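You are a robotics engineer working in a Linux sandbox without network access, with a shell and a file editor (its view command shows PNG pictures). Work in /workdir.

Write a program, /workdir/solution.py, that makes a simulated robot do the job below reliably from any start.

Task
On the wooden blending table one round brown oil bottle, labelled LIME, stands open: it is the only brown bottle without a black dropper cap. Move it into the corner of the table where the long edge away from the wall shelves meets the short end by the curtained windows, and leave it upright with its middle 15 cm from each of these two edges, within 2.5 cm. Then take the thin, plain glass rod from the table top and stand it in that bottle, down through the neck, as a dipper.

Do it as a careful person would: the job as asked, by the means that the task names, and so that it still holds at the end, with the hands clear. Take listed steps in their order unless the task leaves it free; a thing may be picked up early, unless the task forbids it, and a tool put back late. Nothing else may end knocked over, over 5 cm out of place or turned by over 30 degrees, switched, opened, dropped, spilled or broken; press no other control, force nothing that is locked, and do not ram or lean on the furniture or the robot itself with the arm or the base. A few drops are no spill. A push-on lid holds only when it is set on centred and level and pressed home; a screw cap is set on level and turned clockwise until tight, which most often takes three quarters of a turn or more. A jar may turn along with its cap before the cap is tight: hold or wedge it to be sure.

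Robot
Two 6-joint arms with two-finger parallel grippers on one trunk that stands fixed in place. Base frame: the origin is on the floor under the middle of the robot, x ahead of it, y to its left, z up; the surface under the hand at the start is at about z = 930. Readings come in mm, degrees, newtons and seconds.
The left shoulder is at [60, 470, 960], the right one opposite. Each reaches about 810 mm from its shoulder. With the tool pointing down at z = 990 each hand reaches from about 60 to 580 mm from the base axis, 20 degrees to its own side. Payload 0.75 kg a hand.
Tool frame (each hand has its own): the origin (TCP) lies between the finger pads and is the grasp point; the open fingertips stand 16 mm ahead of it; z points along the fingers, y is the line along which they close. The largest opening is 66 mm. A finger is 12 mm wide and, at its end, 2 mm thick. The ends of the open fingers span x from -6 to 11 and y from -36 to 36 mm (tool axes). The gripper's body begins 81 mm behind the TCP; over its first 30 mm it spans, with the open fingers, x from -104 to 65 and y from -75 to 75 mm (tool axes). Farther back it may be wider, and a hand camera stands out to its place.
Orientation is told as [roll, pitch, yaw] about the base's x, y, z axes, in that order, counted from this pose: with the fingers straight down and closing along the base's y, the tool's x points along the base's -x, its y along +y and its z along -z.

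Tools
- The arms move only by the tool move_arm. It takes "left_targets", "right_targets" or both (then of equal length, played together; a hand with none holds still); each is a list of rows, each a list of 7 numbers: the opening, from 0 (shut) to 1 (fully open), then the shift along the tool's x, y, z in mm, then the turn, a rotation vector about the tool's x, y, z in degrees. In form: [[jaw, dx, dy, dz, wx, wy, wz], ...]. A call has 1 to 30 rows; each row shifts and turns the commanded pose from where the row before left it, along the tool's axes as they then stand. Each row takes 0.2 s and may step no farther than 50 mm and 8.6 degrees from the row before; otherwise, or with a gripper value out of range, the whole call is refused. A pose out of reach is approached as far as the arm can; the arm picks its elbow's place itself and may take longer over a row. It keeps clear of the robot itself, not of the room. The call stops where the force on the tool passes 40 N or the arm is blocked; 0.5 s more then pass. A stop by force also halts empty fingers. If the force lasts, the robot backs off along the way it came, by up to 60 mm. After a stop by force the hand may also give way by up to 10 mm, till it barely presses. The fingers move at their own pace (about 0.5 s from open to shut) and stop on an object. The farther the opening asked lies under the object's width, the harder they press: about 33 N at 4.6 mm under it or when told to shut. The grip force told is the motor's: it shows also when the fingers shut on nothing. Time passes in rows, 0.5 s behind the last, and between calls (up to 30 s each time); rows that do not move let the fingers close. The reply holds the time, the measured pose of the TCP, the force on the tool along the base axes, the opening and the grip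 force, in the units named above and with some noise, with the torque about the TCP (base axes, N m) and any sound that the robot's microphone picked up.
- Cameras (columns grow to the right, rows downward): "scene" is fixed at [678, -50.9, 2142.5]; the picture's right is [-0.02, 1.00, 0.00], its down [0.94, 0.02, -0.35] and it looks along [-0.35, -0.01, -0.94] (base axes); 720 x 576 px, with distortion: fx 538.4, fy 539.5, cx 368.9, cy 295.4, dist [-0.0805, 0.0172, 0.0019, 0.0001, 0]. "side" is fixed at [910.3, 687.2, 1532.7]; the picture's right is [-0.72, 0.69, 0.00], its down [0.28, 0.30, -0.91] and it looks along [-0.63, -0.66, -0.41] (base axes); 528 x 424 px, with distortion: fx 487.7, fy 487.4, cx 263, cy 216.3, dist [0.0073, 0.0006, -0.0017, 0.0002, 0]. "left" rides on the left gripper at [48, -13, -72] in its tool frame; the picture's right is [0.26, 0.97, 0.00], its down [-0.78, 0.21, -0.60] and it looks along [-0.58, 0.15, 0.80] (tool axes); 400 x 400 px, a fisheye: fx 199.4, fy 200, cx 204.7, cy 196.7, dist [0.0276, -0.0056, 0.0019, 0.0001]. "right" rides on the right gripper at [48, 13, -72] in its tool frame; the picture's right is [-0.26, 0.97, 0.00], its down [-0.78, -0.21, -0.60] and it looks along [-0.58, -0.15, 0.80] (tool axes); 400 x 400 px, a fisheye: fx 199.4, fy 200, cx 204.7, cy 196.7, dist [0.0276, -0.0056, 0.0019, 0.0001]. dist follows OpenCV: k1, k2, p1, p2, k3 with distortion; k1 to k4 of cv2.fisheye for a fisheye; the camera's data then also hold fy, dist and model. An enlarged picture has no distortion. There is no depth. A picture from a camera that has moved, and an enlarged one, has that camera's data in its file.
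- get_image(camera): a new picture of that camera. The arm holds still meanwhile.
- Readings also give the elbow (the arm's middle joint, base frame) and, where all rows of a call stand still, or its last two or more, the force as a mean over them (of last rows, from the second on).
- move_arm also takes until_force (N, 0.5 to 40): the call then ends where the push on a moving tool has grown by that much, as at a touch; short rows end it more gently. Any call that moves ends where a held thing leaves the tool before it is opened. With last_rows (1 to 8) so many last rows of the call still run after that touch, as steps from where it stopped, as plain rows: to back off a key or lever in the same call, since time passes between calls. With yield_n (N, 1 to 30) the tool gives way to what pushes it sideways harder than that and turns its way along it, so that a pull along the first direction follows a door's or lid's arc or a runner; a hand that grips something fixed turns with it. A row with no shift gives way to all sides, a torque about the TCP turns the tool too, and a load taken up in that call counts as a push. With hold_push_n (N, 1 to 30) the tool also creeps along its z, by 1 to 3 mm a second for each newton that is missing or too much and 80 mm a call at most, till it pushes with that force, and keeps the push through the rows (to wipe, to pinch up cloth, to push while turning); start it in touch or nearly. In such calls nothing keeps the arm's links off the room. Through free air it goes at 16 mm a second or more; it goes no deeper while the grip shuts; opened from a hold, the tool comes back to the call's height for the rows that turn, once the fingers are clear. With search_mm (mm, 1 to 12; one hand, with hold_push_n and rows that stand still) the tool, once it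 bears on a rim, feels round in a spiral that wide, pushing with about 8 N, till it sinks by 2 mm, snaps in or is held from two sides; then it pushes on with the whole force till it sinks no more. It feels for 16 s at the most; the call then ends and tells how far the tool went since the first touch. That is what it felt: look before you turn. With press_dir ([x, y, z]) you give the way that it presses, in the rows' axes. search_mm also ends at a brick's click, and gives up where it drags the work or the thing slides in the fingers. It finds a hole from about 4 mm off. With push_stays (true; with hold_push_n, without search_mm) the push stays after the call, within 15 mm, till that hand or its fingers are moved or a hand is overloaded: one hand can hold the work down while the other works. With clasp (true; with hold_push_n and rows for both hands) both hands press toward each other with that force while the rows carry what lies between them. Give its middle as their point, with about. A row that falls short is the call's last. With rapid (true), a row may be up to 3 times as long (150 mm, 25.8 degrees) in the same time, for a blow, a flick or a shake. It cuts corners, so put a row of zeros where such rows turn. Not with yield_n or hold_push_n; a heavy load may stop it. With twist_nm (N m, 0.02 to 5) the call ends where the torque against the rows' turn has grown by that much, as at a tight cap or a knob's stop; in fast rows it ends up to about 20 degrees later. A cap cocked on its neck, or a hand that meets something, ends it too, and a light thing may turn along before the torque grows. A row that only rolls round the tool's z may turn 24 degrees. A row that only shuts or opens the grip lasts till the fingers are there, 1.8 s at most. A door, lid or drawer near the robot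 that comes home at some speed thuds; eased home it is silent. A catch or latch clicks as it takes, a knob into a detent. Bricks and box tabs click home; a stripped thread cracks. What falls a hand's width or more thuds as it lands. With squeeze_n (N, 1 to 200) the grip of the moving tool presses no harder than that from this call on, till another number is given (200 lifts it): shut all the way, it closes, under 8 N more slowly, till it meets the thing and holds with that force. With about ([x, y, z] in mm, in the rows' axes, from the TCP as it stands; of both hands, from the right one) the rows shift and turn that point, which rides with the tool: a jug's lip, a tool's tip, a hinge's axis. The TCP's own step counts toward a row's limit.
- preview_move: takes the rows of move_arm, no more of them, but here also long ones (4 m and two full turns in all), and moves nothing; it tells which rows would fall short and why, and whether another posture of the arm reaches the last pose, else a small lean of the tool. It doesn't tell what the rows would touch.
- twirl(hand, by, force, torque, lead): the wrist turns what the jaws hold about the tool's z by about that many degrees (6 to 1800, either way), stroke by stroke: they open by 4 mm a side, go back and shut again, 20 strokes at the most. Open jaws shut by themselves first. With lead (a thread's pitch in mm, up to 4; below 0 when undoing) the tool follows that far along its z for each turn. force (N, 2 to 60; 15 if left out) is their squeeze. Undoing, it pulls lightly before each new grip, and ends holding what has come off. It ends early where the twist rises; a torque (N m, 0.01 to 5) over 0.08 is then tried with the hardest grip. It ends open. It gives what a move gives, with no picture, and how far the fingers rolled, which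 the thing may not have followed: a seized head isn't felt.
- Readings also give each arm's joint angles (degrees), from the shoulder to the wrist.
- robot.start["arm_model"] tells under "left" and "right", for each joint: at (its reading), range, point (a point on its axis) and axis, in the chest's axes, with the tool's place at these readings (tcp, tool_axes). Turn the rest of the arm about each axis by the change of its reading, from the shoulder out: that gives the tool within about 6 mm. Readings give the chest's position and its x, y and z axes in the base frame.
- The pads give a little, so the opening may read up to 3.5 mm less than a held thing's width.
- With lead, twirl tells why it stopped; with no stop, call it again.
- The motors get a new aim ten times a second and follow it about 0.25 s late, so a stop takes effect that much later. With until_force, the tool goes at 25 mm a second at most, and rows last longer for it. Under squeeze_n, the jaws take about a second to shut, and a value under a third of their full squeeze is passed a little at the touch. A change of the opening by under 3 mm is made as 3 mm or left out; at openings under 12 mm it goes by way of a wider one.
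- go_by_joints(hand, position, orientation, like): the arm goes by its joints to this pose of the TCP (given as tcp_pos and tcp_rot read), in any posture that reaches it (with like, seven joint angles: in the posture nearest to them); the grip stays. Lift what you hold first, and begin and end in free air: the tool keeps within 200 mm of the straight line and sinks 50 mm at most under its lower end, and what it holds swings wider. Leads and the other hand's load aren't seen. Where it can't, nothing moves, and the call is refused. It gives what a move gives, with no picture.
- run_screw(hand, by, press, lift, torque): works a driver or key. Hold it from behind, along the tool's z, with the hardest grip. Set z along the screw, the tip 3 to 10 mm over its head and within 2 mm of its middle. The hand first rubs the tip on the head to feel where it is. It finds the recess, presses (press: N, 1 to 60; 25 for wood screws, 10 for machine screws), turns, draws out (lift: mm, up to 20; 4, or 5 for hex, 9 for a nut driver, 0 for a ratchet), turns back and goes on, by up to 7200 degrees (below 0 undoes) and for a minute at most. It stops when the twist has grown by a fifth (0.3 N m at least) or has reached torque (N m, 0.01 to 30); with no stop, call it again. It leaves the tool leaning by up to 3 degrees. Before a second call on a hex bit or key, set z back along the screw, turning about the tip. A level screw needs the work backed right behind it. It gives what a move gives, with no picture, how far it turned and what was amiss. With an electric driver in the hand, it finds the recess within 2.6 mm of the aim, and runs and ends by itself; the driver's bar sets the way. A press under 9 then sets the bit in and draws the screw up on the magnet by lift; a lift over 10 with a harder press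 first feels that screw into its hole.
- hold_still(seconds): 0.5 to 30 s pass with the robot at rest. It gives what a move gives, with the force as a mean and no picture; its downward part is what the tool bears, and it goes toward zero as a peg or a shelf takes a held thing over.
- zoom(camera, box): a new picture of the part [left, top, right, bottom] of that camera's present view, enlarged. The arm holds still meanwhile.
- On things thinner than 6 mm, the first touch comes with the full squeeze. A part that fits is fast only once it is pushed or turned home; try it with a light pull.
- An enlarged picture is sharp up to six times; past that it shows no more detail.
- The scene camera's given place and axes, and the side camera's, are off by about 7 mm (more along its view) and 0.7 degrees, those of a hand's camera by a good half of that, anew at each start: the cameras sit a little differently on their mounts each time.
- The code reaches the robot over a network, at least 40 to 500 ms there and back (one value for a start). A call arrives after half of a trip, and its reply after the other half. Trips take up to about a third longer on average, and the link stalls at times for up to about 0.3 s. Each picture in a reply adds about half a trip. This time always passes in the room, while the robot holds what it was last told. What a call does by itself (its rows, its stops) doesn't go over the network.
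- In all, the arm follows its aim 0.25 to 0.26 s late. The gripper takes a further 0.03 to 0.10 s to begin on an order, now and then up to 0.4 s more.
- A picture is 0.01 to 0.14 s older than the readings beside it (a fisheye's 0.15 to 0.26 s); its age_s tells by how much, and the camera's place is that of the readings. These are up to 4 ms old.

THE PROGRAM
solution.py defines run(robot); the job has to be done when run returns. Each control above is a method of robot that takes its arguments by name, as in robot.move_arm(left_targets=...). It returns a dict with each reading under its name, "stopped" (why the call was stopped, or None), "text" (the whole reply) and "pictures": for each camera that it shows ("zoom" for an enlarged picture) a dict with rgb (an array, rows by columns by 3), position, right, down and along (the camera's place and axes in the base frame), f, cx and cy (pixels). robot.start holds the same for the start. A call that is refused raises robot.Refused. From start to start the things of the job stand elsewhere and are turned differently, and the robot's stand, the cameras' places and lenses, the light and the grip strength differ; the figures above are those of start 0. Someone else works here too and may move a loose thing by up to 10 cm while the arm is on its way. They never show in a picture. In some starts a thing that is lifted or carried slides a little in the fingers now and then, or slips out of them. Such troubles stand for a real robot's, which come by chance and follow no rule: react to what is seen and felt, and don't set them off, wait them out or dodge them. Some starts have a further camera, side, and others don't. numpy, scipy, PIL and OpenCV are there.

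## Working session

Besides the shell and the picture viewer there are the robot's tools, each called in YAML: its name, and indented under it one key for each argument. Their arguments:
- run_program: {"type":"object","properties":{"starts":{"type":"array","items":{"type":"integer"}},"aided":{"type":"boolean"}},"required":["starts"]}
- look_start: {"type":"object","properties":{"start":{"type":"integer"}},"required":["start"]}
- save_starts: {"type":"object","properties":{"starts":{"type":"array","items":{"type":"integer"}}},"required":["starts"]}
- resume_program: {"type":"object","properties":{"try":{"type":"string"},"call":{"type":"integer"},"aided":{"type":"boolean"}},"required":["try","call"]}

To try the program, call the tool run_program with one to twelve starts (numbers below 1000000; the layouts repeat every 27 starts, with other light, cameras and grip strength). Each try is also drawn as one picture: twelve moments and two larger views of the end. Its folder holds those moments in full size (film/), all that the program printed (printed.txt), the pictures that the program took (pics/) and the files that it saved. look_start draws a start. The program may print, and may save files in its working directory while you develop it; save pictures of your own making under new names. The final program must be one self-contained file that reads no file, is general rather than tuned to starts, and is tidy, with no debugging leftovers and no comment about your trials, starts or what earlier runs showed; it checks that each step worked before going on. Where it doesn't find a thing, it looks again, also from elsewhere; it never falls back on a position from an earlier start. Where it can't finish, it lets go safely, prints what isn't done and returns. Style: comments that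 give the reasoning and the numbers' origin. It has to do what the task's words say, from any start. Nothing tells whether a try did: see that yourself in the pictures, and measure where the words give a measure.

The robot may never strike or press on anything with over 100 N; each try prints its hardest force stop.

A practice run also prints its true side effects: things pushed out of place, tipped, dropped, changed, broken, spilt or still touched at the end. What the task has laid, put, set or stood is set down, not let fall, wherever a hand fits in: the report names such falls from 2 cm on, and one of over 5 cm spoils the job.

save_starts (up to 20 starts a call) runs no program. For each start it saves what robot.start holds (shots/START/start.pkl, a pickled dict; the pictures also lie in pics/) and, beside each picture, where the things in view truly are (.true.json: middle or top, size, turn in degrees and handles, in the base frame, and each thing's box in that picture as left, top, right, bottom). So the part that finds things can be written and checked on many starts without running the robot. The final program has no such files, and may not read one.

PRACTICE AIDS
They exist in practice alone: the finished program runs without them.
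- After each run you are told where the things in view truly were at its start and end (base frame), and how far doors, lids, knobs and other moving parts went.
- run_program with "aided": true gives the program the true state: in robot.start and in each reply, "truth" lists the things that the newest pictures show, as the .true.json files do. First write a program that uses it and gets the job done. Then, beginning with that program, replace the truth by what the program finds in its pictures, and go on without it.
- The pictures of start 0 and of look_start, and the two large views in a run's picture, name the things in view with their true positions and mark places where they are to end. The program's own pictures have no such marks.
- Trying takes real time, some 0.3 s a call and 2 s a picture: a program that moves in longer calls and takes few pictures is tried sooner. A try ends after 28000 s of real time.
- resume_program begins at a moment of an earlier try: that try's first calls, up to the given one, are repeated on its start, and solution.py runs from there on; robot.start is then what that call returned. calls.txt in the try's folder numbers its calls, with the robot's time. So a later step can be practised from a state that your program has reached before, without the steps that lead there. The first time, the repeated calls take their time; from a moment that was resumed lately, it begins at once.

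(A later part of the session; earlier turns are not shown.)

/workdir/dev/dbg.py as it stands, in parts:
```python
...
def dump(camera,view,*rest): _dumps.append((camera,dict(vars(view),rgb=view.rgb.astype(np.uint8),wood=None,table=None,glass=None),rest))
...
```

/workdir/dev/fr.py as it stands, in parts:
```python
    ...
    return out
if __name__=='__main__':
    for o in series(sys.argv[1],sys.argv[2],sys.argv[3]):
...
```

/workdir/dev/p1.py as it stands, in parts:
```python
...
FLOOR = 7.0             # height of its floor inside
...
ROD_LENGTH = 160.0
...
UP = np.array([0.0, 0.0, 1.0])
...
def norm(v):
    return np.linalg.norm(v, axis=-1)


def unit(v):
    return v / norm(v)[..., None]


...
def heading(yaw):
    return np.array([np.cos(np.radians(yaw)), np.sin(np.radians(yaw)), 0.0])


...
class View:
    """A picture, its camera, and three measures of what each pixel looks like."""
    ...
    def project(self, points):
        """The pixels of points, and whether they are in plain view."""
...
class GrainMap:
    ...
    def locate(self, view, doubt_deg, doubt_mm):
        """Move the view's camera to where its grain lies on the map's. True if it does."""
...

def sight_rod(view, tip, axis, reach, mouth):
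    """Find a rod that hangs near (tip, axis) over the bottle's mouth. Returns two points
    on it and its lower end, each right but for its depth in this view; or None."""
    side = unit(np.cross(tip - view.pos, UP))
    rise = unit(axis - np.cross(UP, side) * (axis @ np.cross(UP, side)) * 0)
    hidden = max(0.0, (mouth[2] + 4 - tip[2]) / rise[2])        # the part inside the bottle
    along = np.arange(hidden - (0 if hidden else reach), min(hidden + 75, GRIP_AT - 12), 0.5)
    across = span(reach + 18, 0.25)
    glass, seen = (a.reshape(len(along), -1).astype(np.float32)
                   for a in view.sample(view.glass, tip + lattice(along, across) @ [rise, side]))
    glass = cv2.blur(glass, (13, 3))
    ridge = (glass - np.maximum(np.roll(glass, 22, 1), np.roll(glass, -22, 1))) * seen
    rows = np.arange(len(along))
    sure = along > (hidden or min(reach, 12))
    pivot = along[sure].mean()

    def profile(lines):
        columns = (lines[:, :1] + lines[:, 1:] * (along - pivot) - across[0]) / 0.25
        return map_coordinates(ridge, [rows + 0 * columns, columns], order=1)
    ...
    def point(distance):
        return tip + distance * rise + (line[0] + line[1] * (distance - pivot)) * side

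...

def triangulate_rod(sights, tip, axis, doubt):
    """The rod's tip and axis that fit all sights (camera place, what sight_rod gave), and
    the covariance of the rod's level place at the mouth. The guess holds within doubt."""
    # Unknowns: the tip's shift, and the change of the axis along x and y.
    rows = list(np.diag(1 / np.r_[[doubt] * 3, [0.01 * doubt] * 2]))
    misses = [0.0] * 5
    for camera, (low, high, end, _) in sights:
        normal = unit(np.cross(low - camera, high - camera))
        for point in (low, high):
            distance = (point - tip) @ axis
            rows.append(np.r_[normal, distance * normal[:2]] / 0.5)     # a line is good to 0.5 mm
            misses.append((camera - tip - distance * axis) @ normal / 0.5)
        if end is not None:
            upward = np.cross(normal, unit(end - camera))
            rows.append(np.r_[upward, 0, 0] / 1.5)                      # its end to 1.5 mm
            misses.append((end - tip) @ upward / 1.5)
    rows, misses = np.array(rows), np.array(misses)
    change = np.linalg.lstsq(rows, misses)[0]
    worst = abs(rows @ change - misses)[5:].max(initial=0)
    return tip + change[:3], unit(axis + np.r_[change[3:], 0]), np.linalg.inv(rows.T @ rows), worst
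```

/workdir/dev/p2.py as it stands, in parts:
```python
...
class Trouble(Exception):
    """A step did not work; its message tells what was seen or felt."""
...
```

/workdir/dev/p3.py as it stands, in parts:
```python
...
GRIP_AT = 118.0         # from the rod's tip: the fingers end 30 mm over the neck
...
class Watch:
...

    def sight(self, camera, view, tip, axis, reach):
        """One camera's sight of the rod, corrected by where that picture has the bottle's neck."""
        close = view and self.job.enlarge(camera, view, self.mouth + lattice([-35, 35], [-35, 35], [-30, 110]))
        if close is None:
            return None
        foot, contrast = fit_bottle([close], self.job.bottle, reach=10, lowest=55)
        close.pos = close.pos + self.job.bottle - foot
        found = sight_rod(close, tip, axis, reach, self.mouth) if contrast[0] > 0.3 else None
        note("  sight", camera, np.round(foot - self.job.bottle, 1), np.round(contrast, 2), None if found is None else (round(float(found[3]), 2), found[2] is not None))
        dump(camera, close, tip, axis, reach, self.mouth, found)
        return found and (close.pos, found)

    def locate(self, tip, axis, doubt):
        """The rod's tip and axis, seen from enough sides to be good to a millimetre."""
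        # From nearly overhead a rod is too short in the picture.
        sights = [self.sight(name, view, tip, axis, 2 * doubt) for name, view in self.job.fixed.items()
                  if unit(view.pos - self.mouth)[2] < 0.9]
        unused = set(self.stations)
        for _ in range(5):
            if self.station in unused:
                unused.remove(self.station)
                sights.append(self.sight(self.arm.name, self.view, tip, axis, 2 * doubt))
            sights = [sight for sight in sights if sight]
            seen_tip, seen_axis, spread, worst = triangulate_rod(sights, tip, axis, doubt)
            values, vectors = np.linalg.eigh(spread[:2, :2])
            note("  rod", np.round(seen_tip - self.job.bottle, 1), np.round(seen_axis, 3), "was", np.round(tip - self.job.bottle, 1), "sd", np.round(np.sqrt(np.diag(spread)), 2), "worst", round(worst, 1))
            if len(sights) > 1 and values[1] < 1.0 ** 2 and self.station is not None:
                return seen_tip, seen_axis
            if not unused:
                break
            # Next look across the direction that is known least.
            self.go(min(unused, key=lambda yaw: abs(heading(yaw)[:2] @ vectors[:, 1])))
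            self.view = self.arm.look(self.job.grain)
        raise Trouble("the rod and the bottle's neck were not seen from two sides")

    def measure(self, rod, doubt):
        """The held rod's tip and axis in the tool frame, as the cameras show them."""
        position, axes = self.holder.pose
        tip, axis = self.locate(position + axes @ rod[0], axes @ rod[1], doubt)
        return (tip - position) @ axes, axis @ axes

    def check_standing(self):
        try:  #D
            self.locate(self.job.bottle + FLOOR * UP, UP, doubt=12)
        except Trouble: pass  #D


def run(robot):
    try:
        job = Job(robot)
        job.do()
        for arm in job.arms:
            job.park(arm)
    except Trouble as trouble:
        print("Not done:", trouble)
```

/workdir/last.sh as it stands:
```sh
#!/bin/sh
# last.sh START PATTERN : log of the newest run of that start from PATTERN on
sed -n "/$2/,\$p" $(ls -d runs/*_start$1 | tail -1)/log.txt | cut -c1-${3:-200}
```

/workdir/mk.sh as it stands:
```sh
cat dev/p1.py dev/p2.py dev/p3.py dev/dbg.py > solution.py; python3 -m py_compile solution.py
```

```bash
cd /workdir && ./last.sh 1 carry 170 | head -120
```

```text
  59.8 #31 carry left merit 23.3 tilt 45 -34.560557408979555 -12.400727728224794 [483.2 -26.8 930. ] to [390.  168.5 930. ]
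  71.4 #34   look left at [ 438.   -3. 1098.] shift [ 1.3 16.1 -2.9] turn [ 3.7 -4.7 -2.7]
  71.4 #34 bottle seen [485.6 -28.4 930. ] [ 2.4 -1.6  0. ] [0.5]
  74.7 #37   look left at [ 465.  -13. 1039.] shift [ 1.5 16.5 -3. ] turn [ 3.6 -4.8 -3.1]
  74.7 #37 bottle seen [486.  -28.4 930. ] [0.4 0.  0. ] [0.43]
  76.2 #38   settle left [ 0.1  0.3 -2. ] [ 0.4  0.3 -0.2] [-13.9  16.2  -2.9]
  78.7 #40   settle left [ 0.3 -0.9  0.5] [ 0.1 -0.   0.1] [-13.8  18.1  -2.8]
  78.7 #40 route 57.9 [array([488., -30., 993.]), array([392., 168., 993.])]
  80.7 #41 gripped 41.5 [ 2.2 -1.2  1.1]
  81.9 #42   settle left [  0.7   2.9 -12.8] [0.7 0.4 0.3] [-11.1  14.2  -7.9]
  83.0 #43   settle left [ 0.  -0.6  1.9] [0.3 0.1 0. ] [-12.1  16.9  -7.6]
  87.2 #46   look left at [395. 162. 992.] shift [ 2.9 14.2  1.1] turn [ 3.5 -3.8 -5. ]
  89.8 #48   lower [ 0.5  3.2 14.2] 0 [ 5.1 -7.8  1.4]
  91.0 #49   lower [-0.4  4.4  9.8] 0 [ 2.8 -3.9  3.8]
  92.1 #50   lower [-0.1  4.   5.5] 0 [ 0.6 -1.8  5.2]
  93.3 #51   lower [-0.3  4.3  2.1] 0 [ 0.6 -1.3  7.4]
  94.5 #52   lower [0.9 3.1 1.8] 4 [-0.2 -1.1  9.5]
  95.6 #53   lower [1.3 3.  1.3] 8 [-1.6  1.2 13.4]
  96.8 #54   lower [1.9 2.8 1.2] 12 [-3.7  0.5 17.3]
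  98.0 #55 placed [2.  2.7 1.2] 41.5
 102.3 #59   look left at [ 347.  178. 1068.] shift [ 4.2 13.9  3. ] turn [ 3.6 -3.7 -3.9]
 102.3 #59 bottle seen [387.6 170.1 930. ] [-2.4  1.6  0. ] [0.71]
 102.3 #59 rod plan 24.573098361609816 right -0.5 10 -30.0
 116.1 #64   look right at [ 365. -117. 1026.] shift [ 7.4 22.4 -1.3] turn [-2.8 -0.6  3.2]
 116.1 #64 rod seen [ 1.  -1.5  0. ] 180.5 0.48269436
 118.8 #67   look right at [ 381. -124.  987.] shift [ 7.3 21.9 -1.2] turn [-2.5 -0.4  4. ]
 118.8 #67 rod seen [ 0. -1.  0.] 181.0 0.4121951
 121.5 #69   settle right [ 0.5 -0.1 13.8] [ 1.3 -0.8 -0.1] [1.9 2.7 7. ]
 122.6 #70   settle right [ 0.6 -0.5  0.1] [ 0.5 -0.2 -0.2] [0.9 0.1 4.1]
 123.8 #71   lower [-0.1 -0.1 13.7] 0 [2.8 2.2 5.6]
 125.0 #72   lower [-0.3  0.2  5. ] 0 [3.  2.7 5.7]
 126.1 #73   lower [-0.7  0.1  0.3] 0 [1.8 3.3 5.1]
 127.3 #74   lower [-0.1  0.6 -0.5] 0 [ 3.2  5.2 13.9]
 128.4 #75   lower [-0.1  0.6 -0.5] 4 [ 4.4  6.2 17.8]
 129.6 #76   lower [-0.1  1.  -0.5] 8 [ 0.7  4.5 21.5]
 130.8 #77   lower [ 0.   1.1 -0.5] 12 [ 0.2  3.7 27.1]
 132.9 #79 gripped 4.4 [ 0.2 -1.3 -0.4] 33.2
 134.2 #80   settle right [ -0.9  -2.3 -13.6] [-1.   0.8 -0.4] [-11.6 -12.8  -4.8]
 135.4 #81   settle right [ 0.  -0.4 -8.4] [-0.8  0.8 -0.1] [-2.5 -3.  -3.8]
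 135.4 #81 stations [-102.  -92.  -82.  -72.  -62.  -52.  -42.  -22.]
 144.4 #83 upright 4.4 [75.8, 38.3, 0.0, 54.1, -107.9, 48.8, 105.9]
 144.4 #84   sight scene [0. 0. 0.] [0.91] (0.65, True)
 144.4 #85   sight side [-1.2  1.6  0. ] [0.92] (0.72, True)
 144.4 #85   rod [  2.3   0.7 143.5] [-0.08 -0.03  1.  ] was [ -4.5   0.6 137.3] sd [0.71 0.72 1.37 0.01 0.01] worst 0.2
 152.3 #89   look left at [ 277.  297. 1207.] shift [ 5.4 18.3 -0.9] turn [ 4.3 -4.2 -1.4]
 152.3 #90   sight left [-1.6  0.   0. ] [0.91] (0.63, True)
 152.3 #90   rod [  2.8   1.2 143.5] [-0.07 -0.02  1.  ] was [ -4.5   0.6 137.3] sd [0.49 0.49 1.05 0.01 0.01] worst 1.9
 154.1 #91   settle right [0.6 1.6 2.6] [ 0.5 -0.2 -0.1] [ -5.1 -17.5  -2. ]
 154.1 #92   sight scene [0. 0. 0.] [0.91] (0.6, True)
 154.1 #93   sight side [-1.2  1.6  0. ] [0.92] (0.73, True)
 154.1 #94   sight left [-1.2 -0.4  0. ] [0.91] (0.68, True)
 154.1 #94   rod [  0.3   2.7 125.5] [ 0.01 -0.02  1.  ] was [  1.    2.6 125.7] sd [0.47 0.46 1.06 0.01 0.01] worst 0.4
 155.8 #95   descend [  1.    0.6 117.8] [ 1.5 10.9  4.4]
 156.9 #96   descend [  0.5   0.7 107.7] [ 3.3 11.8  3.6]
 158.1 #97   descend [ 0.7 -0.5 99.3] [ 4.6 14.6  4.2]
 158.1 #98   sight scene [0. 0. 0.] [0.9] (0.58, True)
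 158.1 #99   sight side [-1.2  1.6  0. ] [0.93] (0.74, True)
 158.1 #100   sight left [-1.2 -0.4  0. ] [0.88] (0.98, True)
 158.1 #100   rod [ 0.4 -0.4 99.5] [-0.01  0.01  1.  ] was [ 0.7 -0.5 99.3] sd [0.43 0.43 1.05 0.01 0.01] worst 0.8
 159.7 #101   descend [ 0.  -1.3 94.2] [3.2 8.4 1.3]
 160.9 #102   descend [ 0.  -0.7 94.5] [0.2 1.3 3.8]
 162.1 #103   descend [-0.6  0.4 94.9] [1.9 4.2 5.9]
 163.2 #104   descend [-0.1  0.4 87.1] [-2.3 -5.5  2.5]
 164.5 #105   descend [-0.7  0.8 81.1] [0.1 5.4 6.2]
 165.6 #106   descend [-0.8 -0.2 74.8] [1.7 6.3 4.4]
 165.6 #107   sight scene [0.4 0.4 0. ] [0.89] (0.58, False)
 165.6 #108   sight side [-1.2  2.   0. ] [0.9] (0.77, False)
 165.6 #109   sight left [-1.2 -0.8  0. ] [0.89] (0.98, False)
 165.6 #109   rod [-0.7  1.3 74.6] [0. 0. 1.] was [-0.8 -0.2 74.8] sd [0.54 0.52 3.   0.01 0.01] worst 0.8
 167.3 #110   descend [-0.6  0.8 68.8] [1.7 4.8 5.6]
 168.4 #111   descend [ 0.3 -0.3 63.1] [-0.3  1.8  4.8]
 169.6 #112   descend [ 1.3 -0.5 58.4] [2.3 4.8 5.3]
 170.8 #113   descend [ 1.1 -0.4 52.8] [1.8 4.9 5.5]
 171.9 #114   descend [ 0.8 -1.  43.5] [1.9 7.8 4.2]
 173.1 #115   descend [ 0.1 -1.  38.7] [-0.1 -4.2  4. ]
 173.1 #116   sight scene [0. 0. 0.] [0.9] (0.6, False)
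 173.1 #117   sight side [-1.2  2.   0. ] [0.9] (0.83, False)
 173.1 #118   sight left [-0.8 -1.2  0. ] [0.89] (0.99, False)
 173.1 #118   rod [-0.1 -0.  38.7] [-0.    0.01  1.  ] was [ 0.1 -1.  38.7] sd [0.95 0.92 3.   0.01 0.01] worst 0.8
 174.7 #119   descend [-0.1  1.9 33.3] [1.6 5.  5.6]
 175.9 #120   descend [-0.7 -0.5 25.6] [1.4 5.5 4.6]
 177.0 #121   descend [-0.  -0.1 21.3] [1.5 1.5 4.4]
 178.2 #122   descend [ 0.   0.4 15.5] [2.5 5.  5.5]
 179.3 #123   descend [-0.3 -0.2  9.5] [1.6 5.5 5.4]
 182.5 #126   sight scene [0. 0. 0.] [0.89] (0.6, False)
 182.5 #127   sight side [-1.2  1.6  0. ] [0.9] (0.83, False)
 182.5 #128   sight left [-0.4 -1.2  0. ] [0.89] (0.96, False)
 182.5 #128   rod [ 1.5 -4.  20.2] [0.02 0.04 1.  ] was [0. 0. 7.] sd [3.55 3.38 5.06 0.04 0.03] worst 0.9
 189.0 #131   look left at [ 429.  290. 1183.] shift [  2.4  17.3 -10.1] turn [ 3.4 -3.  -1.4]
 189.0 #132   sight left [-0.4 -0.4  0. ] [0.89] (0.82, False)
 189.0 #132   rod [ 0.2 -3.9 18.8] [0.04 0.04 1.  ] was [0. 0. 7.] sd [2.84 3.35 4.64 0.03 0.03] worst 1.0
 198.6 #136   look left at [ 165.  274. 1235.] shift [ 3.6 11.1  4.2] turn [ 1.6 -4.4 -1.4]
 198.6 #137   sight left [-2.4  0.8  0. ] [0.86] (0.99, False)
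 198.6 #137   rod [ 0.7 -2.2 17.6] [0.03 0.02 1.  ] was [0. 0. 7.] sd [2.77 2.79 3.85 0.03 0.03] worst 1.3
 207.5 #141   look left at [ 408.  302. 1179.] shift [ 2.4 17.9 -9.4] turn [ 3.8 -3.  -1.7]
 207.5 #142   sight left [-0.8 -1.6  0. ] [0.73] (0.78, False)
 207.5 #142   rod [ 0.6 -2.2 17.5] [0.03 0.02 1.  ] was [0. 0. 7.] sd [2.38 2.79 3.84 0.02 0.03] worst 1.2
 212.7 #145   look left at [ 304.  310. 1213.] shift [ 4.  18.3 -5.9] turn [ 4.8 -3.6 -1.2]
 212.7 #146   sight left [-1.2 -0.4  0. ] [0.88] (0.96, False)
 212.7 #146   rod [ 1.  -1.8 17.7] [0.03 0.02 1.  ] was [0. 0. 7.] sd [2.24 2.66 3.74 0.02 0.03] worst 1.3
 217.3 #149   look left at [ 381.  299. 1193.] shift [ 2.3 18.4 -9.4] turn [ 4.2 -3.2 -1.5]
 242.1 #155 real 334
```

```bash
cd /workdir && cat > dev/show.py <<'E'
import sys,pickle,glob,numpy as np
def note(*a): pass
exec(open('dev/p1.py').read()); GRIP_AT=118
def load(run):
    out=[]
    for cam,d,rest in pickle.load(open(f'{run}/dumps.pkl','rb')):
        v=View(dict(position=d['pos'],right=d['rot'][:,0],down=d['rot'][:,1],along=d['rot'][:,2],f=d['focal'][0],fy=d['focal'][1],cx=d['centre'][0],cy=d['centre'][1],rgb=d['rgb']))
        v.hand=d['hand']; out.append((cam,v,rest))
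    return out
def tile(cam,v,rest,i,H=400):
    tip,axis,reach,mouth,found=rest
    im=v.rgb.astype(np.uint8).copy(); s=H/im.shape[0]; im=cv2.resize(im,None,fx=s,fy=s,interpolation=cv2.INTER_AREA)
    P=lambda p: tuple(int(round(x)) for x in v.project(np.array([p]))[0][0]*s)
    for a in range(0,360,30): cv2.circle(im,P(mouth+9.4*heading(a)),1,(0,255,255),-1)
    cv2.drawMarker(im,P(tip),(0,0,255),cv2.MARKER_CROSS,8)
    if found:
        for p in found[:2]: cv2.circle(im,P(p),2,(255,0,0),-1)
        if found[2] is not None: cv2.circle(im,P(found[2]),2,(255,0,255),-1)
    cv2.putText(im,f'{i} {cam}',(2,14),0,0.5,(255,255,255),1)
    return im
def sheet(tiles,path,W=1600):
    rows=[[]]
    for t in tiles:
        if sum(x.shape[1] for x in rows[-1])+t.shape[1]>W: rows.append([])
        rows[-1].append(t)
    rows=[np.hstack(r) for r in rows]
    cv2.imwrite(path,np.vstack([np.pad(r,((0,0),(0,W-r.shape[1]),(0,0))) for r in rows])[...,::-1])
if __name__=='__main__':
    run=sorted(glob.glob(f'runs/*_start{sys.argv[1]}'))[-1]; d=load(run)
    idx=[int(a) for a in sys.argv[2:]] or range(len(d))
    print(len(d),d[0][1].rgb.shape)
    sheet([tile(*d[i],i) for i in idx],'v/a.png')
E
python3 dev/show.py 1 0 1 2 6 7 8 12 13 14 15 16 17 18 19
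```

```text
22 (579, 720, 3)
```

View /workdir/v/a.png

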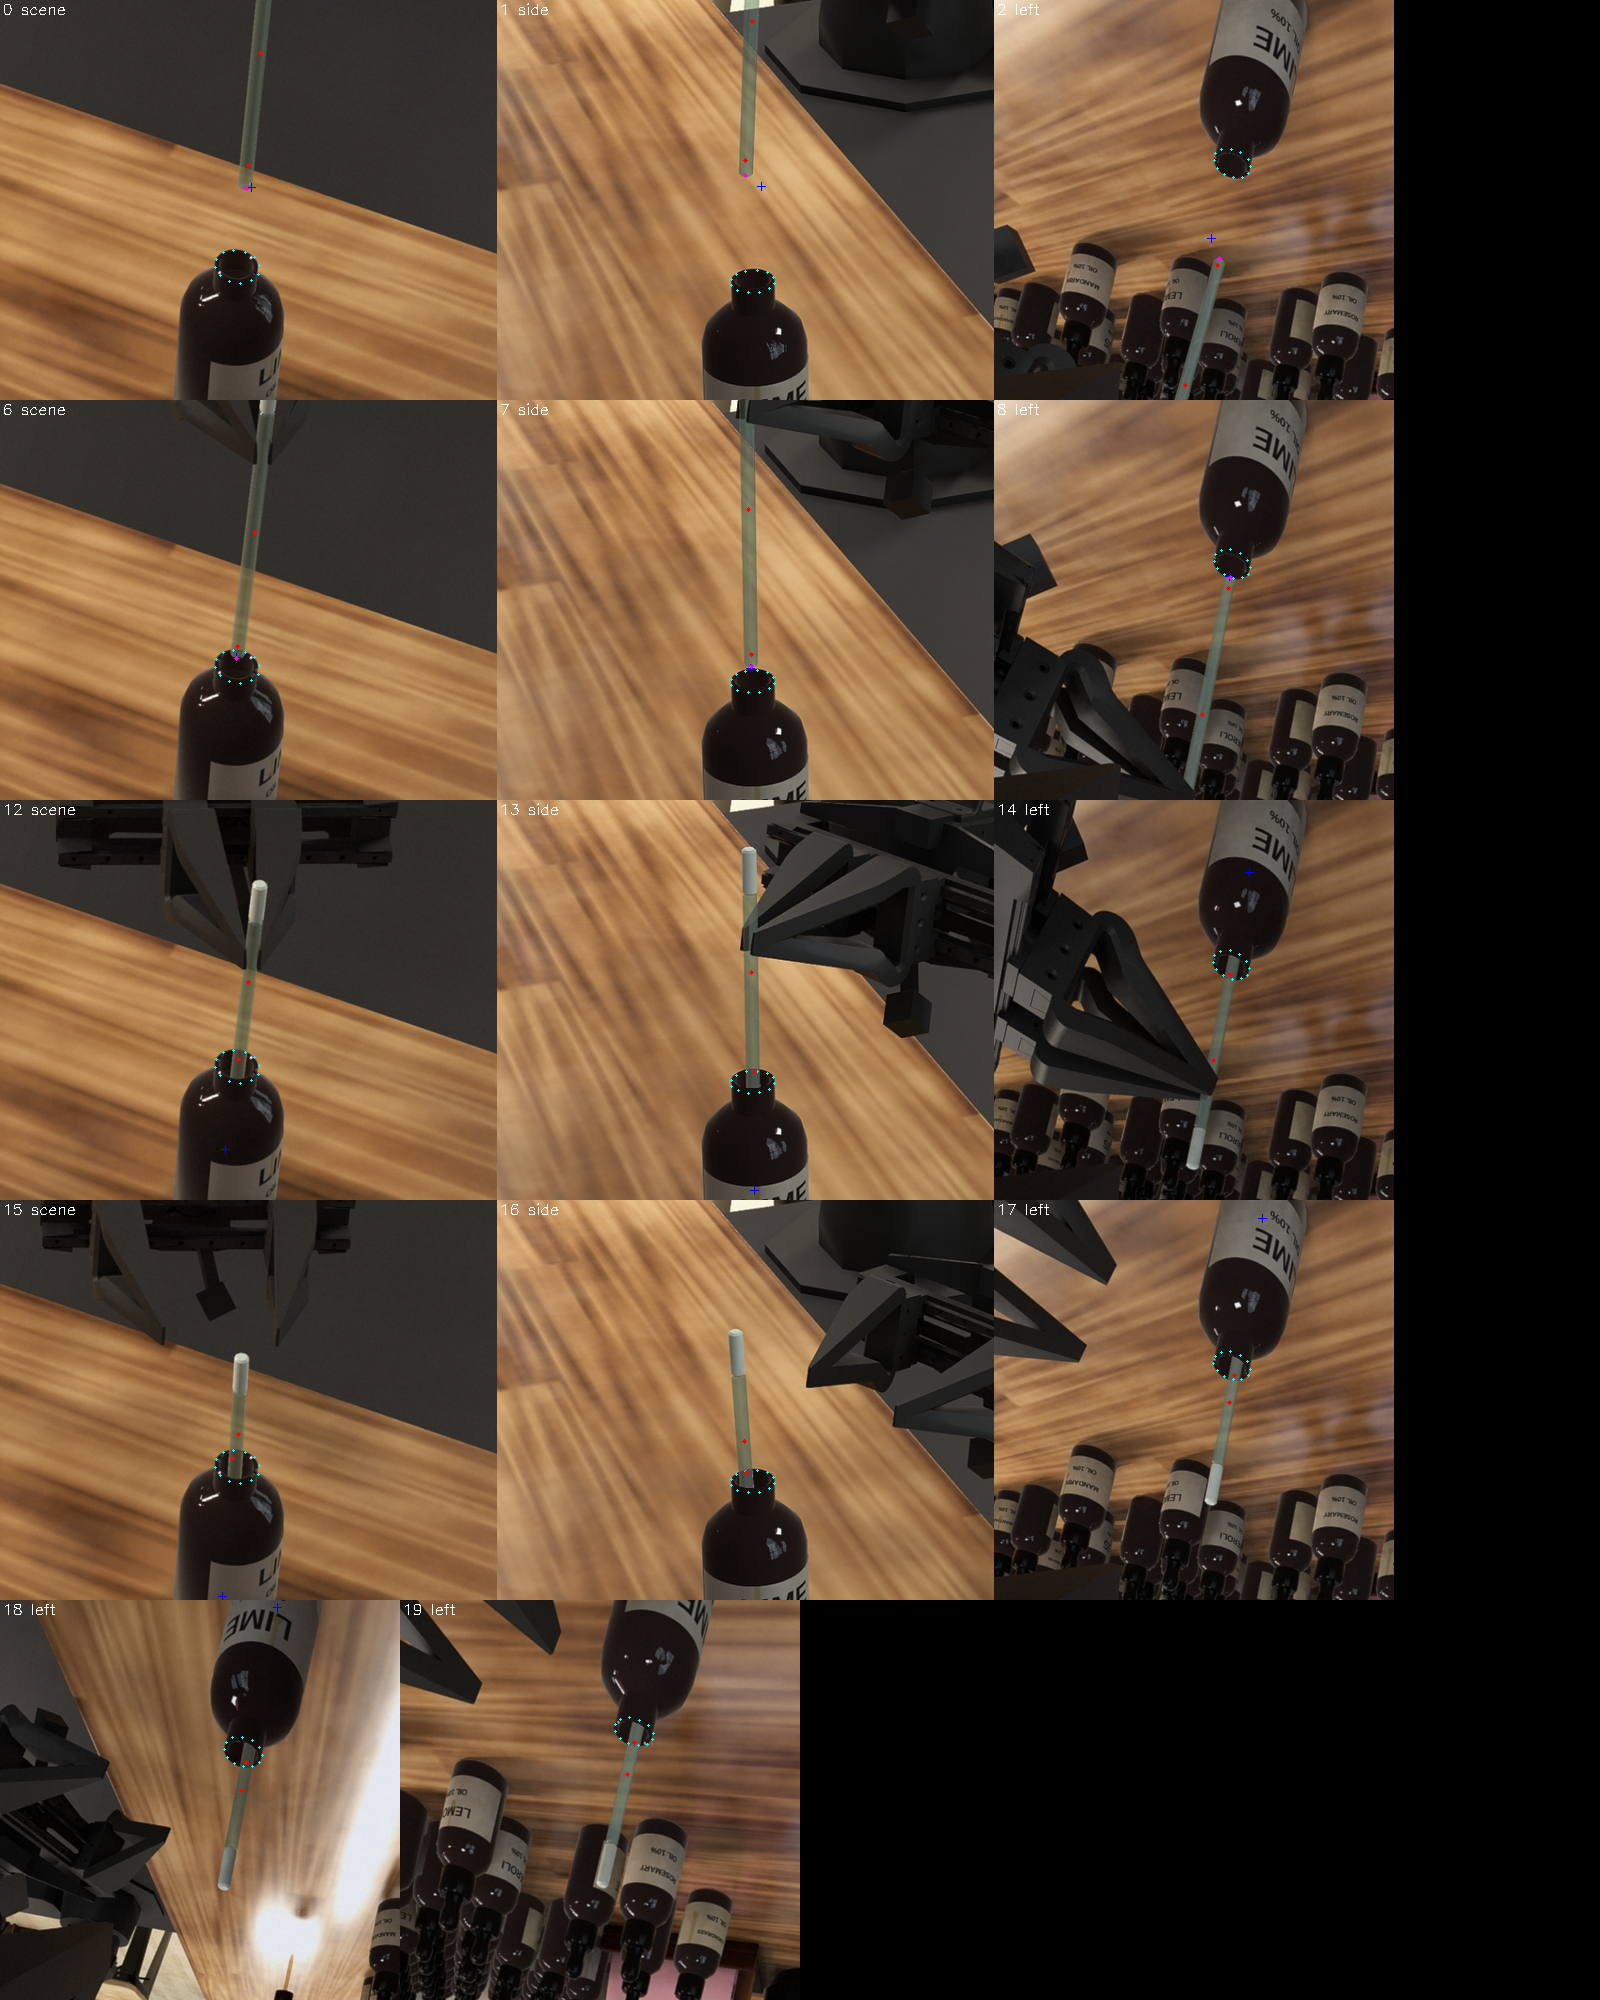

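```bash
cd /workdir && python3 - <<'E'
s=open('dev/p1.py').read()
s=s.replace('''def sight_rod(view, tip, axis, reach, mouth):
    """Find a rod that hangs near (tip, axis) over the bottle's mouth. Returns two points
    on it and its lower end, each right but for its depth in this view; or None."""
    side = unit(np.cross(tip - view.pos, UP))
    rise = unit(axis - np.cross(UP, side) * (axis @ np.cross(UP, side)) * 0)
    hidden = max(0.0, (mouth[2] + 4 - tip[2]) / rise[2])        # the part inside the bottle
    along = np.arange(hidden - (0 if hidden else reach), min(hidden + 75, GRIP_AT - 12), 0.5)
''','''def sight_rod(view, tip, axis, reach, mouth, free):
    """Find a rod near (tip, axis) that is free to be seen over this length from its tip, but
    for what is in the bottle. Returns two points on it and its lower end, each right but
    for its depth in this view; or None."""
    side = unit(np.cross(tip - view.pos, UP))
    hidden = max(0.0, (mouth[2] + 4 - tip[2]) / axis[2])
    along = np.arange(hidden or -reach, min(hidden + 75, free), 0.5)
''').replace("@ [rise, side]))\n    glass = cv2.blur","@ [axis, side]))\n    glass = cv2.blur").replace("return tip + distance * rise + (line","return tip + distance * axis + (line")
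s=s.replace('''def triangulate_rod(sights, tip, axis, doubt):
    """The rod's tip and axis that fit all sights (camera place, what sight_rod gave), and
    the covariance of the rod's level place at the mouth. The guess holds within doubt."""''','''def triangulate_rod(sights, tip, axis, doubt, mouth):
    """The rod's tip and axis that fit all sights (camera place, what sight_rod gave), the
    covariance of its level place where it is nearest to the mouth, and the worst misfit in
    standard deviations. The guess holds within doubt."""''')
s=s.replace('''    return tip + change[:3], unit(axis + np.r_[change[3:], 0]), np.linalg.inv(rows.T @ rows), worst''',
'''    level = np.c_[np.eye(2, 3), max(0, mouth[2] - tip[2]) * np.eye(2)]
    return tip + change[:3], unit(axis + np.r_[change[3:], 0]), level @ np.linalg.inv(rows.T @ rows) @ level.T, worst''')
open('dev/p1.py','w').write(s)
s=open('dev/p3.py').read()
s=s.replace("def sight(self, camera, view, tip, axis, reach):","def sight(self, camera, view, tip, axis, reach, free):")
s=s.replace("sight_rod(close, tip, axis, reach, self.mouth)","sight_rod(close, tip, axis, reach, self.mouth, free)")
s=s.replace("dump(camera, close, tip, axis, reach, self.mouth, found)","dump(camera, close, tip, axis, reach, self.mouth, found, free)")
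s=s.replace("def locate(self, tip, axis, doubt):","def locate(self, tip, axis, doubt, free):").replace("tip, axis, 2 * doubt)","tip, axis, 2 * doubt, free)")
s=s.replace("triangulate_rod(sights, tip, axis, doubt)","triangulate_rod(sights, tip, axis, doubt, self.mouth)").replace("np.linalg.eigh(spread[:2, :2])","np.linalg.eigh(spread)")
s=s.replace("axes @ rod[1], doubt)\n","axes @ rod[1], doubt, free=GRIP_AT - 12)\n")
old=s[s.index("    def check_standing(self):"):s.index("def run(robot)")]
s=s.replace(old,'''    def check_standing(self):
        """The rod, let go, has to rise out of the neck; it may lean by up to 15 degrees."""
        tip, axis = self.locate(self.job.bottle + FLOOR * UP, UP, doubt=12, free=ROD_LENGTH - 22)
        off = norm(tip + axis * (self.mouth[2] - tip[2]) / axis[2] - self.mouth)
        note("STANDING", round(off, 1))
        if off > 8:
            raise Trouble("the rod does not stand in the neck")


''')
open('dev/p3.py','w').write(s)
s=open('dev/show.py').read().replace("tip,axis,reach,mouth,found=rest","tip,axis,reach,mouth,found=rest[:5]")
open('dev/show.py','w').write(s)
E
sh mk.sh; cat > brief.py <<'E'
import sys,glob,re
pre=sys.argv[1] if len(sys.argv)>1 else sorted(glob.glob('runs/*'))[-1].split('/')[1][:3]
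for d in sorted(glob.glob(f'runs/{pre}_*'),key=lambda d:int(d.split('start')[1])):
    try: L=open(d+'/log.txt').read().splitlines()
    except: print(d,'no log'); continue
    print('==',d,L[-1].strip())
    for l in L:
        if re.search(r'TROUBLE|!!|>>|failed|STANDING|carry|rod plan|pass rod|Error|camera .* None|gripped|placed',l): print('  ',re.sub(r'(\.\d)\d+',r'\1',l.strip())[:190])
    w=[float(l.split('worst')[1]) for l in L if 'worst' in l]
    ds=[[float(x) for x in re.search(r'descend \[(.*?)\]',l)[1].split()] for l in L if 'descend' in l]
    lat=[round((a*a+b*b)**.5,1) for a,b,z in ds if z<103]
    print('   worst',max(w,default=None),'sights none',sum('sight' in l and 'None' in l for l in L),'/',sum(' sight ' in l for l in L),'max lat',max(lat,default=None),'end z',ds[-1][2] if ds else None)
E
```

```text
(no output)
```

run_program:
  starts: [0,2,3,4,9,16,17,20]

```text
start 0: the program ran to its end; ended at 205 s after 129 calls; force stops 0; side effects: none; picture: runs/013_start0/film.png
truly, at the start (base frame, mm): dropper bottle middle [469.0, -37.0, 977.0], turned -71.0 degrees; blending table left end top [360.0, -250.0, 930.0], turned -90.0 degrees; glass rod middle [340.0, -150.0, 933.0], turned -90.0 degrees; dropper cap middle [420.0, -350.0, 985.0], turned -90.0 degrees; dropper cap middle [562.0, -393.0, 1004.0], turned -43.0 degrees; dropper cap middle [576.0, -455.0, 1004.0], turned 167.0 degrees; dropper cap middle [568.0, -344.0, 1004.0], turned -133.0 degrees; dropper bottle middle [562.0, -393.0, 977.0], turned -43.0 degrees; dropper bottle middle [576.0, -455.0, 977.0], turned 167.0 degrees; dropper cap middle [568.0, -291.0, 1004.0], turned 72.0 degrees; dropper bottle middle [568.0, -344.0, 977.0], turned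 -133.0 degrees; dropper bottle middle [568.0, -291.0, 977.0], turned 72.0 degrees; dropper bottle middle [666.0, -450.0, 994.0], turned 146.0 degrees; dropper cap middle [623.0, -252.0, 1004.0], turned 142.0 degrees; dropper bottle middle [666.0, -501.0, 994.0], turned -145.0 degrees; dropper cap middle [680.0, -563.0, 1004.0], turned 162.0 degrees
truly, at the end (base frame, mm): dropper bottle middle [388.0, 143.0, 977.0], turned -65.0 degrees; blending table left end top [360.0, -250.0, 930.0], turned -90.0 degrees; glass rod middle [388.0, 144.0, 1014.0], turned -64.0 degrees; dropper cap middle [420.0, -350.0, 985.0], turned -90.0 degrees; dropper cap middle [562.0, -393.0, 1004.0], turned -43.0 degrees; dropper cap middle [576.0, -455.0, 1004.0], turned 167.0 degrees; dropper cap middle [568.0, -344.0, 1004.0], turned -133.0 degrees; dropper bottle middle [562.0, -393.0, 977.0], turned -43.0 degrees; dropper bottle middle [576.0, -455.0, 977.0], turned 167.0 degrees; dropper cap middle [568.0, -291.0, 1004.0], turned 72.0 degrees; dropper bottle middle [568.0, -344.0, 977.0], turned -133.0 degrees; dropper bottle middle [568.0, -291.0, 977.0], turned 72.0 degrees

start 2: the program ran to its end; ended at 124 s after 59 calls; force stops 0; side effects: none; picture: runs/013_start2/film.png
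truly, at the start (base frame, mm): dropper bottle middle [531.0, -23.0, 977.0], turned 110.0 degrees; blending table left end top [410.0, -300.0, 930.0], turned -90.0 degrees; glass rod middle [390.0, -200.0, 933.0], turned -90.0 degrees; dropper cap middle [470.0, -400.0, 985.0], turned -90.0 degrees; dropper cap middle [612.0, -443.0, 1004.0], turned -43.0 degrees; dropper cap middle [618.0, -394.0, 1004.0], turned -133.0 degrees; dropper cap middle [626.0, -505.0, 1004.0], turned 167.0 degrees; dropper bottle middle [612.0, -443.0, 977.0], turned -43.0 degrees; dropper cap middle [618.0, -341.0, 1004.0], turned 72.0 degrees; dropper bottle middle [618.0, -394.0, 977.0], turned -133.0 degrees; dropper bottle middle [626.0, -505.0, 977.0], turned 167.0 degrees; dropper bottle middle [618.0, -341.0, 977.0], turned 72.0 degrees; dropper cap middle [577.0, -199.0, 1004.0], turned -126.0 degrees; dropper cap middle [673.0, -302.0, 1004.0], turned 142.0 degrees; dropper bottle middle [577.0, -199.0, 977.0], turned -126.0 degrees
truly, at the end (base frame, mm): dropper bottle middle [531.0, -23.0, 977.0], turned 110.0 degrees; blending table left end top [410.0, -300.0, 930.0], turned -90.0 degrees; glass rod middle [390.0, -200.0, 933.0], turned -90.0 degrees; dropper cap middle [470.0, -400.0, 985.0], turned -90.0 degrees; dropper cap middle [612.0, -443.0, 1004.0], turned -43.0 degrees; dropper cap middle [618.0, -394.0, 1004.0], turned -133.0 degrees; dropper cap middle [626.0, -505.0, 1004.0], turned 167.0 degrees; dropper bottle middle [612.0, -443.0, 977.0], turned -43.0 degrees; dropper cap middle [618.0, -341.0, 1004.0], turned 72.0 degrees; dropper cap middle [684.0, 38.0, 1004.0], turned -123.0 degrees; dropper bottle middle [618.0, -394.0, 977.0], turned -133.0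 degrees; dropper bottle middle [626.0, -505.0, 977.0], turned 167.0 degrees
Not done: the table's corner or the hands' fingertips were not made out

start 3: the program ran to its end; ended at 219 s after 142 calls; force stops 0; side effects: none; picture: runs/013_start3/film.png
truly, at the start (base frame, mm): dropper bottle middle [425.0, -39.0, 977.0], turned -87.0 degrees; blending table left end top [360.0, -250.0, 930.0], turned -90.0 degrees; glass rod middle [340.0, -150.0, 933.0], turned -90.0 degrees; dropper cap middle [420.0, -350.0, 985.0], turned -90.0 degrees; dropper cap middle [562.0, -393.0, 1004.0], turned -43.0 degrees; dropper cap middle [576.0, -455.0, 1004.0], turned 167.0 degrees; dropper cap middle [568.0, -344.0, 1004.0], turned -133.0 degrees; dropper bottle middle [562.0, -393.0, 977.0], turned -43.0 degrees; dropper bottle middle [576.0, -455.0, 977.0], turned 167.0 degrees; dropper cap middle [568.0, -291.0, 1004.0], turned 72.0 degrees; dropper bottle middle [568.0, -344.0, 977.0], turned -133.0 degrees; dropper bottle middle [568.0, -291.0, 977.0], turned 72.0 degrees; dropper bottle middle [666.0, -450.0, 994.0], turned 146.0 degrees; dropper cap middle [623.0, -252.0, 1004.0], turned 142.0 degrees; dropper bottle middle [666.0, -501.0, 994.0], turned -145.0 degrees; dropper cap middle [680.0, -563.0, 1004.0], turned 162.0 degrees
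truly, at the end (base frame, mm): dropper bottle middle [386.0, 146.0, 977.0], turned -76.0 degrees; blending table left end top [360.0, -250.0, 930.0], turned -90.0 degrees; glass rod middle [383.0, 148.0, 1014.0], turned -50.0 degrees; dropper cap middle [420.0, -350.0, 985.0], turned -90.0 degrees; dropper cap middle [562.0, -393.0, 1004.0], turned -43.0 degrees; dropper cap middle [576.0, -455.0, 1004.0], turned 167.0 degrees; dropper cap middle [568.0, -344.0, 1004.0], turned -133.0 degrees; dropper bottle middle [562.0, -393.0, 977.0], turned -43.0 degrees; dropper bottle middle [576.0, -455.0, 977.0], turned 167.0 degrees; dropper cap middle [568.0, -291.0, 1004.0], turned 72.0 degrees; dropper bottle middle [568.0, -344.0, 977.0], turned -133.0 degrees; dropper bottle middle [568.0, -291.0, 977.0], turned 72.0 degrees

start 4: the program ran to its end; ended at 334 s after 168 calls; force stops 0; side effects: none; picture: runs/013_start4/film.png
truly, at the start (base frame, mm): dropper bottle middle [557.0, -144.0, 977.0], turned 81.0 degrees; blending table left end top [460.0, -250.0, 930.0], turned -90.0 degrees; glass rod middle [440.0, -150.0, 933.0], turned -90.0 degrees; dropper cap middle [520.0, -350.0, 985.0], turned -90.0 degrees; dropper cap middle [627.0, -149.0, 1004.0], turned -126.0 degrees; dropper bottle middle [627.0, -149.0, 977.0], turned -126.0 degrees; dropper cap middle [668.0, -291.0, 1004.0], turned 72.0 degrees; dropper cap middle [675.0, -55.0, 1004.0], turned -73.0 degrees; dropper cap middle [668.0, -344.0, 1004.0], turned -133.0 degrees
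truly, at the end (base frame, mm): dropper bottle middle [487.0, 144.0, 977.0], turned 98.0 degrees; blending table left end top [460.0, -250.0, 930.0], turned -90.0 degrees; glass rod middle [489.0, 146.0, 1014.0], turned -24.0 degrees; dropper cap middle [520.0, -350.0, 985.0], turned -90.0 degrees

start 9: the program ran to its end; ended at 1284 s after 649 calls; force stops 0; side effects: none; picture: runs/013_start9/film.png
truly, at the start (base frame, mm): dropper bottle middle [457.0, 38.0, 977.0], turned 86.0 degrees; blending table left end top [410.0, -100.0, 930.0], turned -90.0 degrees; glass rod middle [390.0, 0.0, 933.0], turned -90.0 degrees; dropper cap middle [470.0, -200.0, 985.0], turned -90.0 degrees; dropper cap middle [626.0, -305.0, 1004.0], turned 167.0 degrees; dropper cap middle [625.0, 95.0, 1004.0], turned -73.0 degrees; dropper cap middle [577.0, 1.0, 1004.0], turned -126.0 degrees; dropper cap middle [612.0, -243.0, 1004.0], turned -43.0 degrees; dropper bottle middle [626.0, -305.0, 977.0], turned 167.0 degrees; dropper bottle middle [625.0, 95.0, 977.0], turned -73.0 degrees; dropper bottle middle [577.0, 1.0, 977.0], turned -126.0 degrees; dropper bottle middle [612.0, -243.0, 977.0], turned -43.0 degrees; dropper cap middle [684.0, 238.0, 1004.0], turned -123.0 degrees; dropper cap middle [618.0, -194.0, 1004.0], turned -133.0 degrees; dropper cap middle [700.0, 181.0, 1004.0], turned 147.0 degrees
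truly, at the end (base frame, mm): dropper bottle middle [434.0, 289.0, 977.0], turned 105.0 degrees; blending table left end top [410.0, -100.0, 930.0], turned -90.0 degrees; glass rod middle [403.0, 84.0, 933.0], turned 84.0 degrees; dropper cap middle [577.0, 1.0, 1004.0], turned -126.0 degrees; dropper bottle middle [577.0, 1.0, 977.0], turned -126.0 degrees; dropper cap middle [625.0, 95.0, 1004.0], turned -73.0 degrees; dropper bottle middle [625.0, 95.0, 977.0], turned -73.0 degrees; dropper bottle middle [672.0, -10.0, 994.0], turned 35.0 degrees; dropper cap middle [700.0, 85.0, 1004.0], turned -168.0 degrees; dropper bottle middle [700.0, 85.0, 977.0], turned -168.0 degrees; dropper cap middle [700.0, 181.0, 1004.0], turned 147.0 degrees; dropper bottle middle [700.0, 181.0, 977.0], turned 147.0 degrees; dropper bottle middle [717.0, 15.0, 994.0], turned 23.0 degrees; dropper cap middle [618.0, -141.0, 1004.0], turned 72.0 degrees; dropper cap middle [470.0, -200.0, 985.0], turned -90.0 degrees; dropper bottle middle [618.0, -141.0, 977.0], turned 72.0 degrees
Looking again: the rod and the bottle's neck were not seen from two sides
Looking again: the rod and the bottle's neck were not seen from two sides
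Looking again: the rod does not lie where it was seen
Looking again: the rod and the bottle's neck were not seen from two sides
Looking again: the rod and the bottle's neck were not seen from two sides
Looking again: the rod and the bottle's neck were not seen from two sides
Looking again: the rod and the bottle's neck were not seen from two sides
Not done: the rod and the bottle's neck were not seen from two sides

start 16: the program ran to its end; ended at 251 s after 149 calls; force stops 0; side effects: none; picture: runs/013_start16/film.png
truly, at the start (base frame, mm): dropper bottle middle [502.0, -144.0, 977.0], turned 159.0 degrees; blending table left end top [360.0, -350.0, 930.0], turned -90.0 degrees; glass rod middle [340.0, -250.0, 933.0], turned -90.0 degrees; dropper cap middle [527.0, -250.0, 1004.0], turned -126.0 degrees; dropper cap middle [575.0, -155.0, 1004.0], turned -73.0 degrees; dropper bottle middle [527.0, -250.0, 977.0], turned -126.0 degrees; dropper cap middle [420.0, -450.0, 985.0], turned -90.0 degrees; dropper bottle middle [575.0, -155.0, 977.0], turned -73.0 degrees; dropper cap middle [568.0, -391.0, 1004.0], turned 72.0 degrees; dropper cap middle [650.0, -165.0, 1004.0], turned -168.0 degrees; dropper cap middle [622.0, -353.0, 1004.0], turned 142.0 degrees; dropper bottle middle [622.0, -260.0, 994.0], turned 35.0 degrees; dropper cap middle [568.0, -444.0, 1004.0], turned -133.0 degrees; dropper bottle middle [568.0, -391.0, 977.0], turned 72.0 degrees; dropper cap middle [650.0, -69.0, 1004.0], turned 147.0 degrees; dropper cap middle [634.0, -12.0, 1004.0], turned -123.0 degrees
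truly, at the end (base frame, mm): dropper bottle middle [383.0, 44.0, 977.0], turned -116.0 degrees; blending table left end top [360.0, -350.0, 930.0], turned -90.0 degrees; glass rod middle [381.0, 43.0, 1014.0], turned -59.0 degrees; dropper cap middle [420.0, -450.0, 985.0], turned -90.0 degrees; dropper cap middle [562.0, -494.0, 1004.0], turned -43.0 degrees; dropper cap middle [568.0, -444.0, 1004.0], turned -133.0 degrees; dropper cap middle [568.0, -391.0, 1004.0], turned 72.0 degrees; dropper cap middle [576.0, -555.0, 1004.0], turned 167.0 degrees; dropper bottle middle [562.0, -494.0, 977.0], turned -43.0 degrees; dropper bottle middle [568.0, -444.0, 977.0], turned -133.0 degrees; dropper cap middle [527.0, -250.0, 1004.0], turned -126.0 degrees; dropper bottle middle [568.0, -391.0, 977.0], turned 72.0 degrees; dropper bottle middle [576.0, -555.0, 977.0], turned 167.0 degrees; dropper bottle middle [527.0, -250.0, 977.0], turned -126.0 degrees; dropper cap middle [622.0, -353.0, 1004.0], turned 142.0 degrees

start 17: the program ran to its end; ended at 109 s after 64 calls; force stops 0; side effects: none; picture: runs/013_start17/film.png
truly, at the start (base frame, mm): dropper bottle middle [514.0, -170.0, 977.0], turned 87.0 degrees; blending table left end top [360.0, -200.0, 930.0], turned -90.0 degrees; glass rod middle [340.0, -100.0, 933.0], turned -90.0 degrees; dropper cap middle [420.0, -300.0, 985.0], turned -90.0 degrees; dropper cap middle [576.0, -405.0, 1004.0], turned 167.0 degrees; dropper cap middle [562.0, -343.0, 1004.0], turned -43.0 degrees; dropper bottle middle [576.0, -405.0, 977.0], turned 167.0 degrees; dropper cap middle [568.0, -294.0, 1004.0], turned -133.0 degrees; dropper bottle middle [562.0, -343.0, 977.0],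 turned -43.0 degrees; dropper bottle middle [568.0, -294.0, 977.0], turned -133.0 degrees; dropper cap middle [568.0, -241.0, 1004.0], turned 72.0 degrees; dropper bottle middle [568.0, -241.0, 977.0], turned 72.0 degrees; dropper cap middle [680.0, -513.0, 1004.0], turned 162.0 degrees; dropper bottle middle [666.0, -451.0, 994.0], turned -145.0 degrees; dropper bottle middle [666.0, -400.0, 994.0], turned 146.0 degrees; dropper bottle middle [663.0, -343.0, 994.0], turned 170.0 degrees
truly, at the end (base frame, mm): dropper bottle middle [346.0, 13.0, 977.0], turned 115.0 degrees; blending table left end top [360.0, -200.0, 930.0], turned -90.0 degrees; glass rod middle [340.0, -100.0, 933.0], turned -90.0 degrees; dropper cap middle [527.0, -99.0, 1004.0], turned -126.0 degrees; dropper bottle middle [527.0, -99.0, 977.0], turned -126.0 degrees; dropper cap middle [575.0, -5.0, 1004.0], turned -73.0 degrees; dropper bottle middle [575.0, -5.0, 977.0], turned -73.0 degrees; dropper cap middle [420.0, -300.0, 985.0], turned -90.0 degrees; dropper bottle middle [622.0, -110.0, 994.0], turned 35.0 degrees; dropper cap middle [650.0, -15.0, 1004.0], turned -168.0 degrees; dropper cap middle [568.0, -241.0, 1004.0], turned 72.0 degrees; dropper bottle middle [650.0, -15.0, 977.0], turned -168.0 degrees; dropper cap middle [650.0, 81.0, 1004.0], turned 147.0 degrees; dropper bottle middle [568.0, -241.0, 977.0], turned 72.0 degrees; dropper cap middle [634.0, 138.0, 1004.0], turned -123.0 degrees; dropper bottle middle [650.0, 81.0, 977.0], turned 147.0 degrees
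CRASH    return self._answer()
           ~~~~~~~~~~~~^^
Refused: row 20 steps farther than a row can; nothing moved

start 20: the program ran to its end; ended at 279 s after 163 calls; force stops 0; side effects: none; picture: runs/013_start20/film.png
truly, at the start (base frame, mm): dropper bottle middle [554.0, 24.0, 977.0], turned 18.0 degrees; blending table left end top [410.0, -200.0, 930.0], turned -90.0 degrees; glass rod middle [390.0, -100.0, 933.0], turned -90.0 degrees; dropper cap middle [470.0, -300.0, 985.0], turned -90.0 degrees; dropper cap middle [626.0, -405.0, 1004.0], turned 167.0 degrees; dropper cap middle [612.0, -343.0, 1004.0], turned -43.0 degrees; dropper bottle middle [626.0, -405.0, 977.0], turned 167.0 degrees; dropper bottle middle [612.0, -343.0, 977.0], turned -43.0 degrees; dropper cap middle [618.0, -294.0, 1004.0], turned -133.0 degrees; dropper bottle middle [618.0, -294.0, 977.0], turned -133.0 degrees; dropper cap middle [618.0, -241.0, 1004.0], turned 72.0 degrees; dropper bottle middle [618.0, -241.0, 977.0], turned 72.0 degrees
truly, at the end (base frame, mm): dropper bottle middle [434.0, 197.0, 977.0], turned 39.0 degrees; blending table left end top [410.0, -200.0, 930.0], turned -90.0 degrees; glass rod middle [432.0, 197.0, 1014.0], turned -20.0 degrees; dropper cap middle [470.0, -300.0, 985.0], turned -90.0 degrees; dropper cap middle [626.0, -405.0, 1004.0], turned 167.0 degrees; dropper cap middle [612.0, -343.0, 1004.0], turned -43.0 degrees; dropper bottle middle [626.0, -405.0, 977.0], turned 167.0 degrees; dropper bottle middle [612.0, -343.0, 977.0], turned -43.0 degrees; dropper cap middle [618.0, -294.0, 1004.0], turned -133.0 degrees
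```

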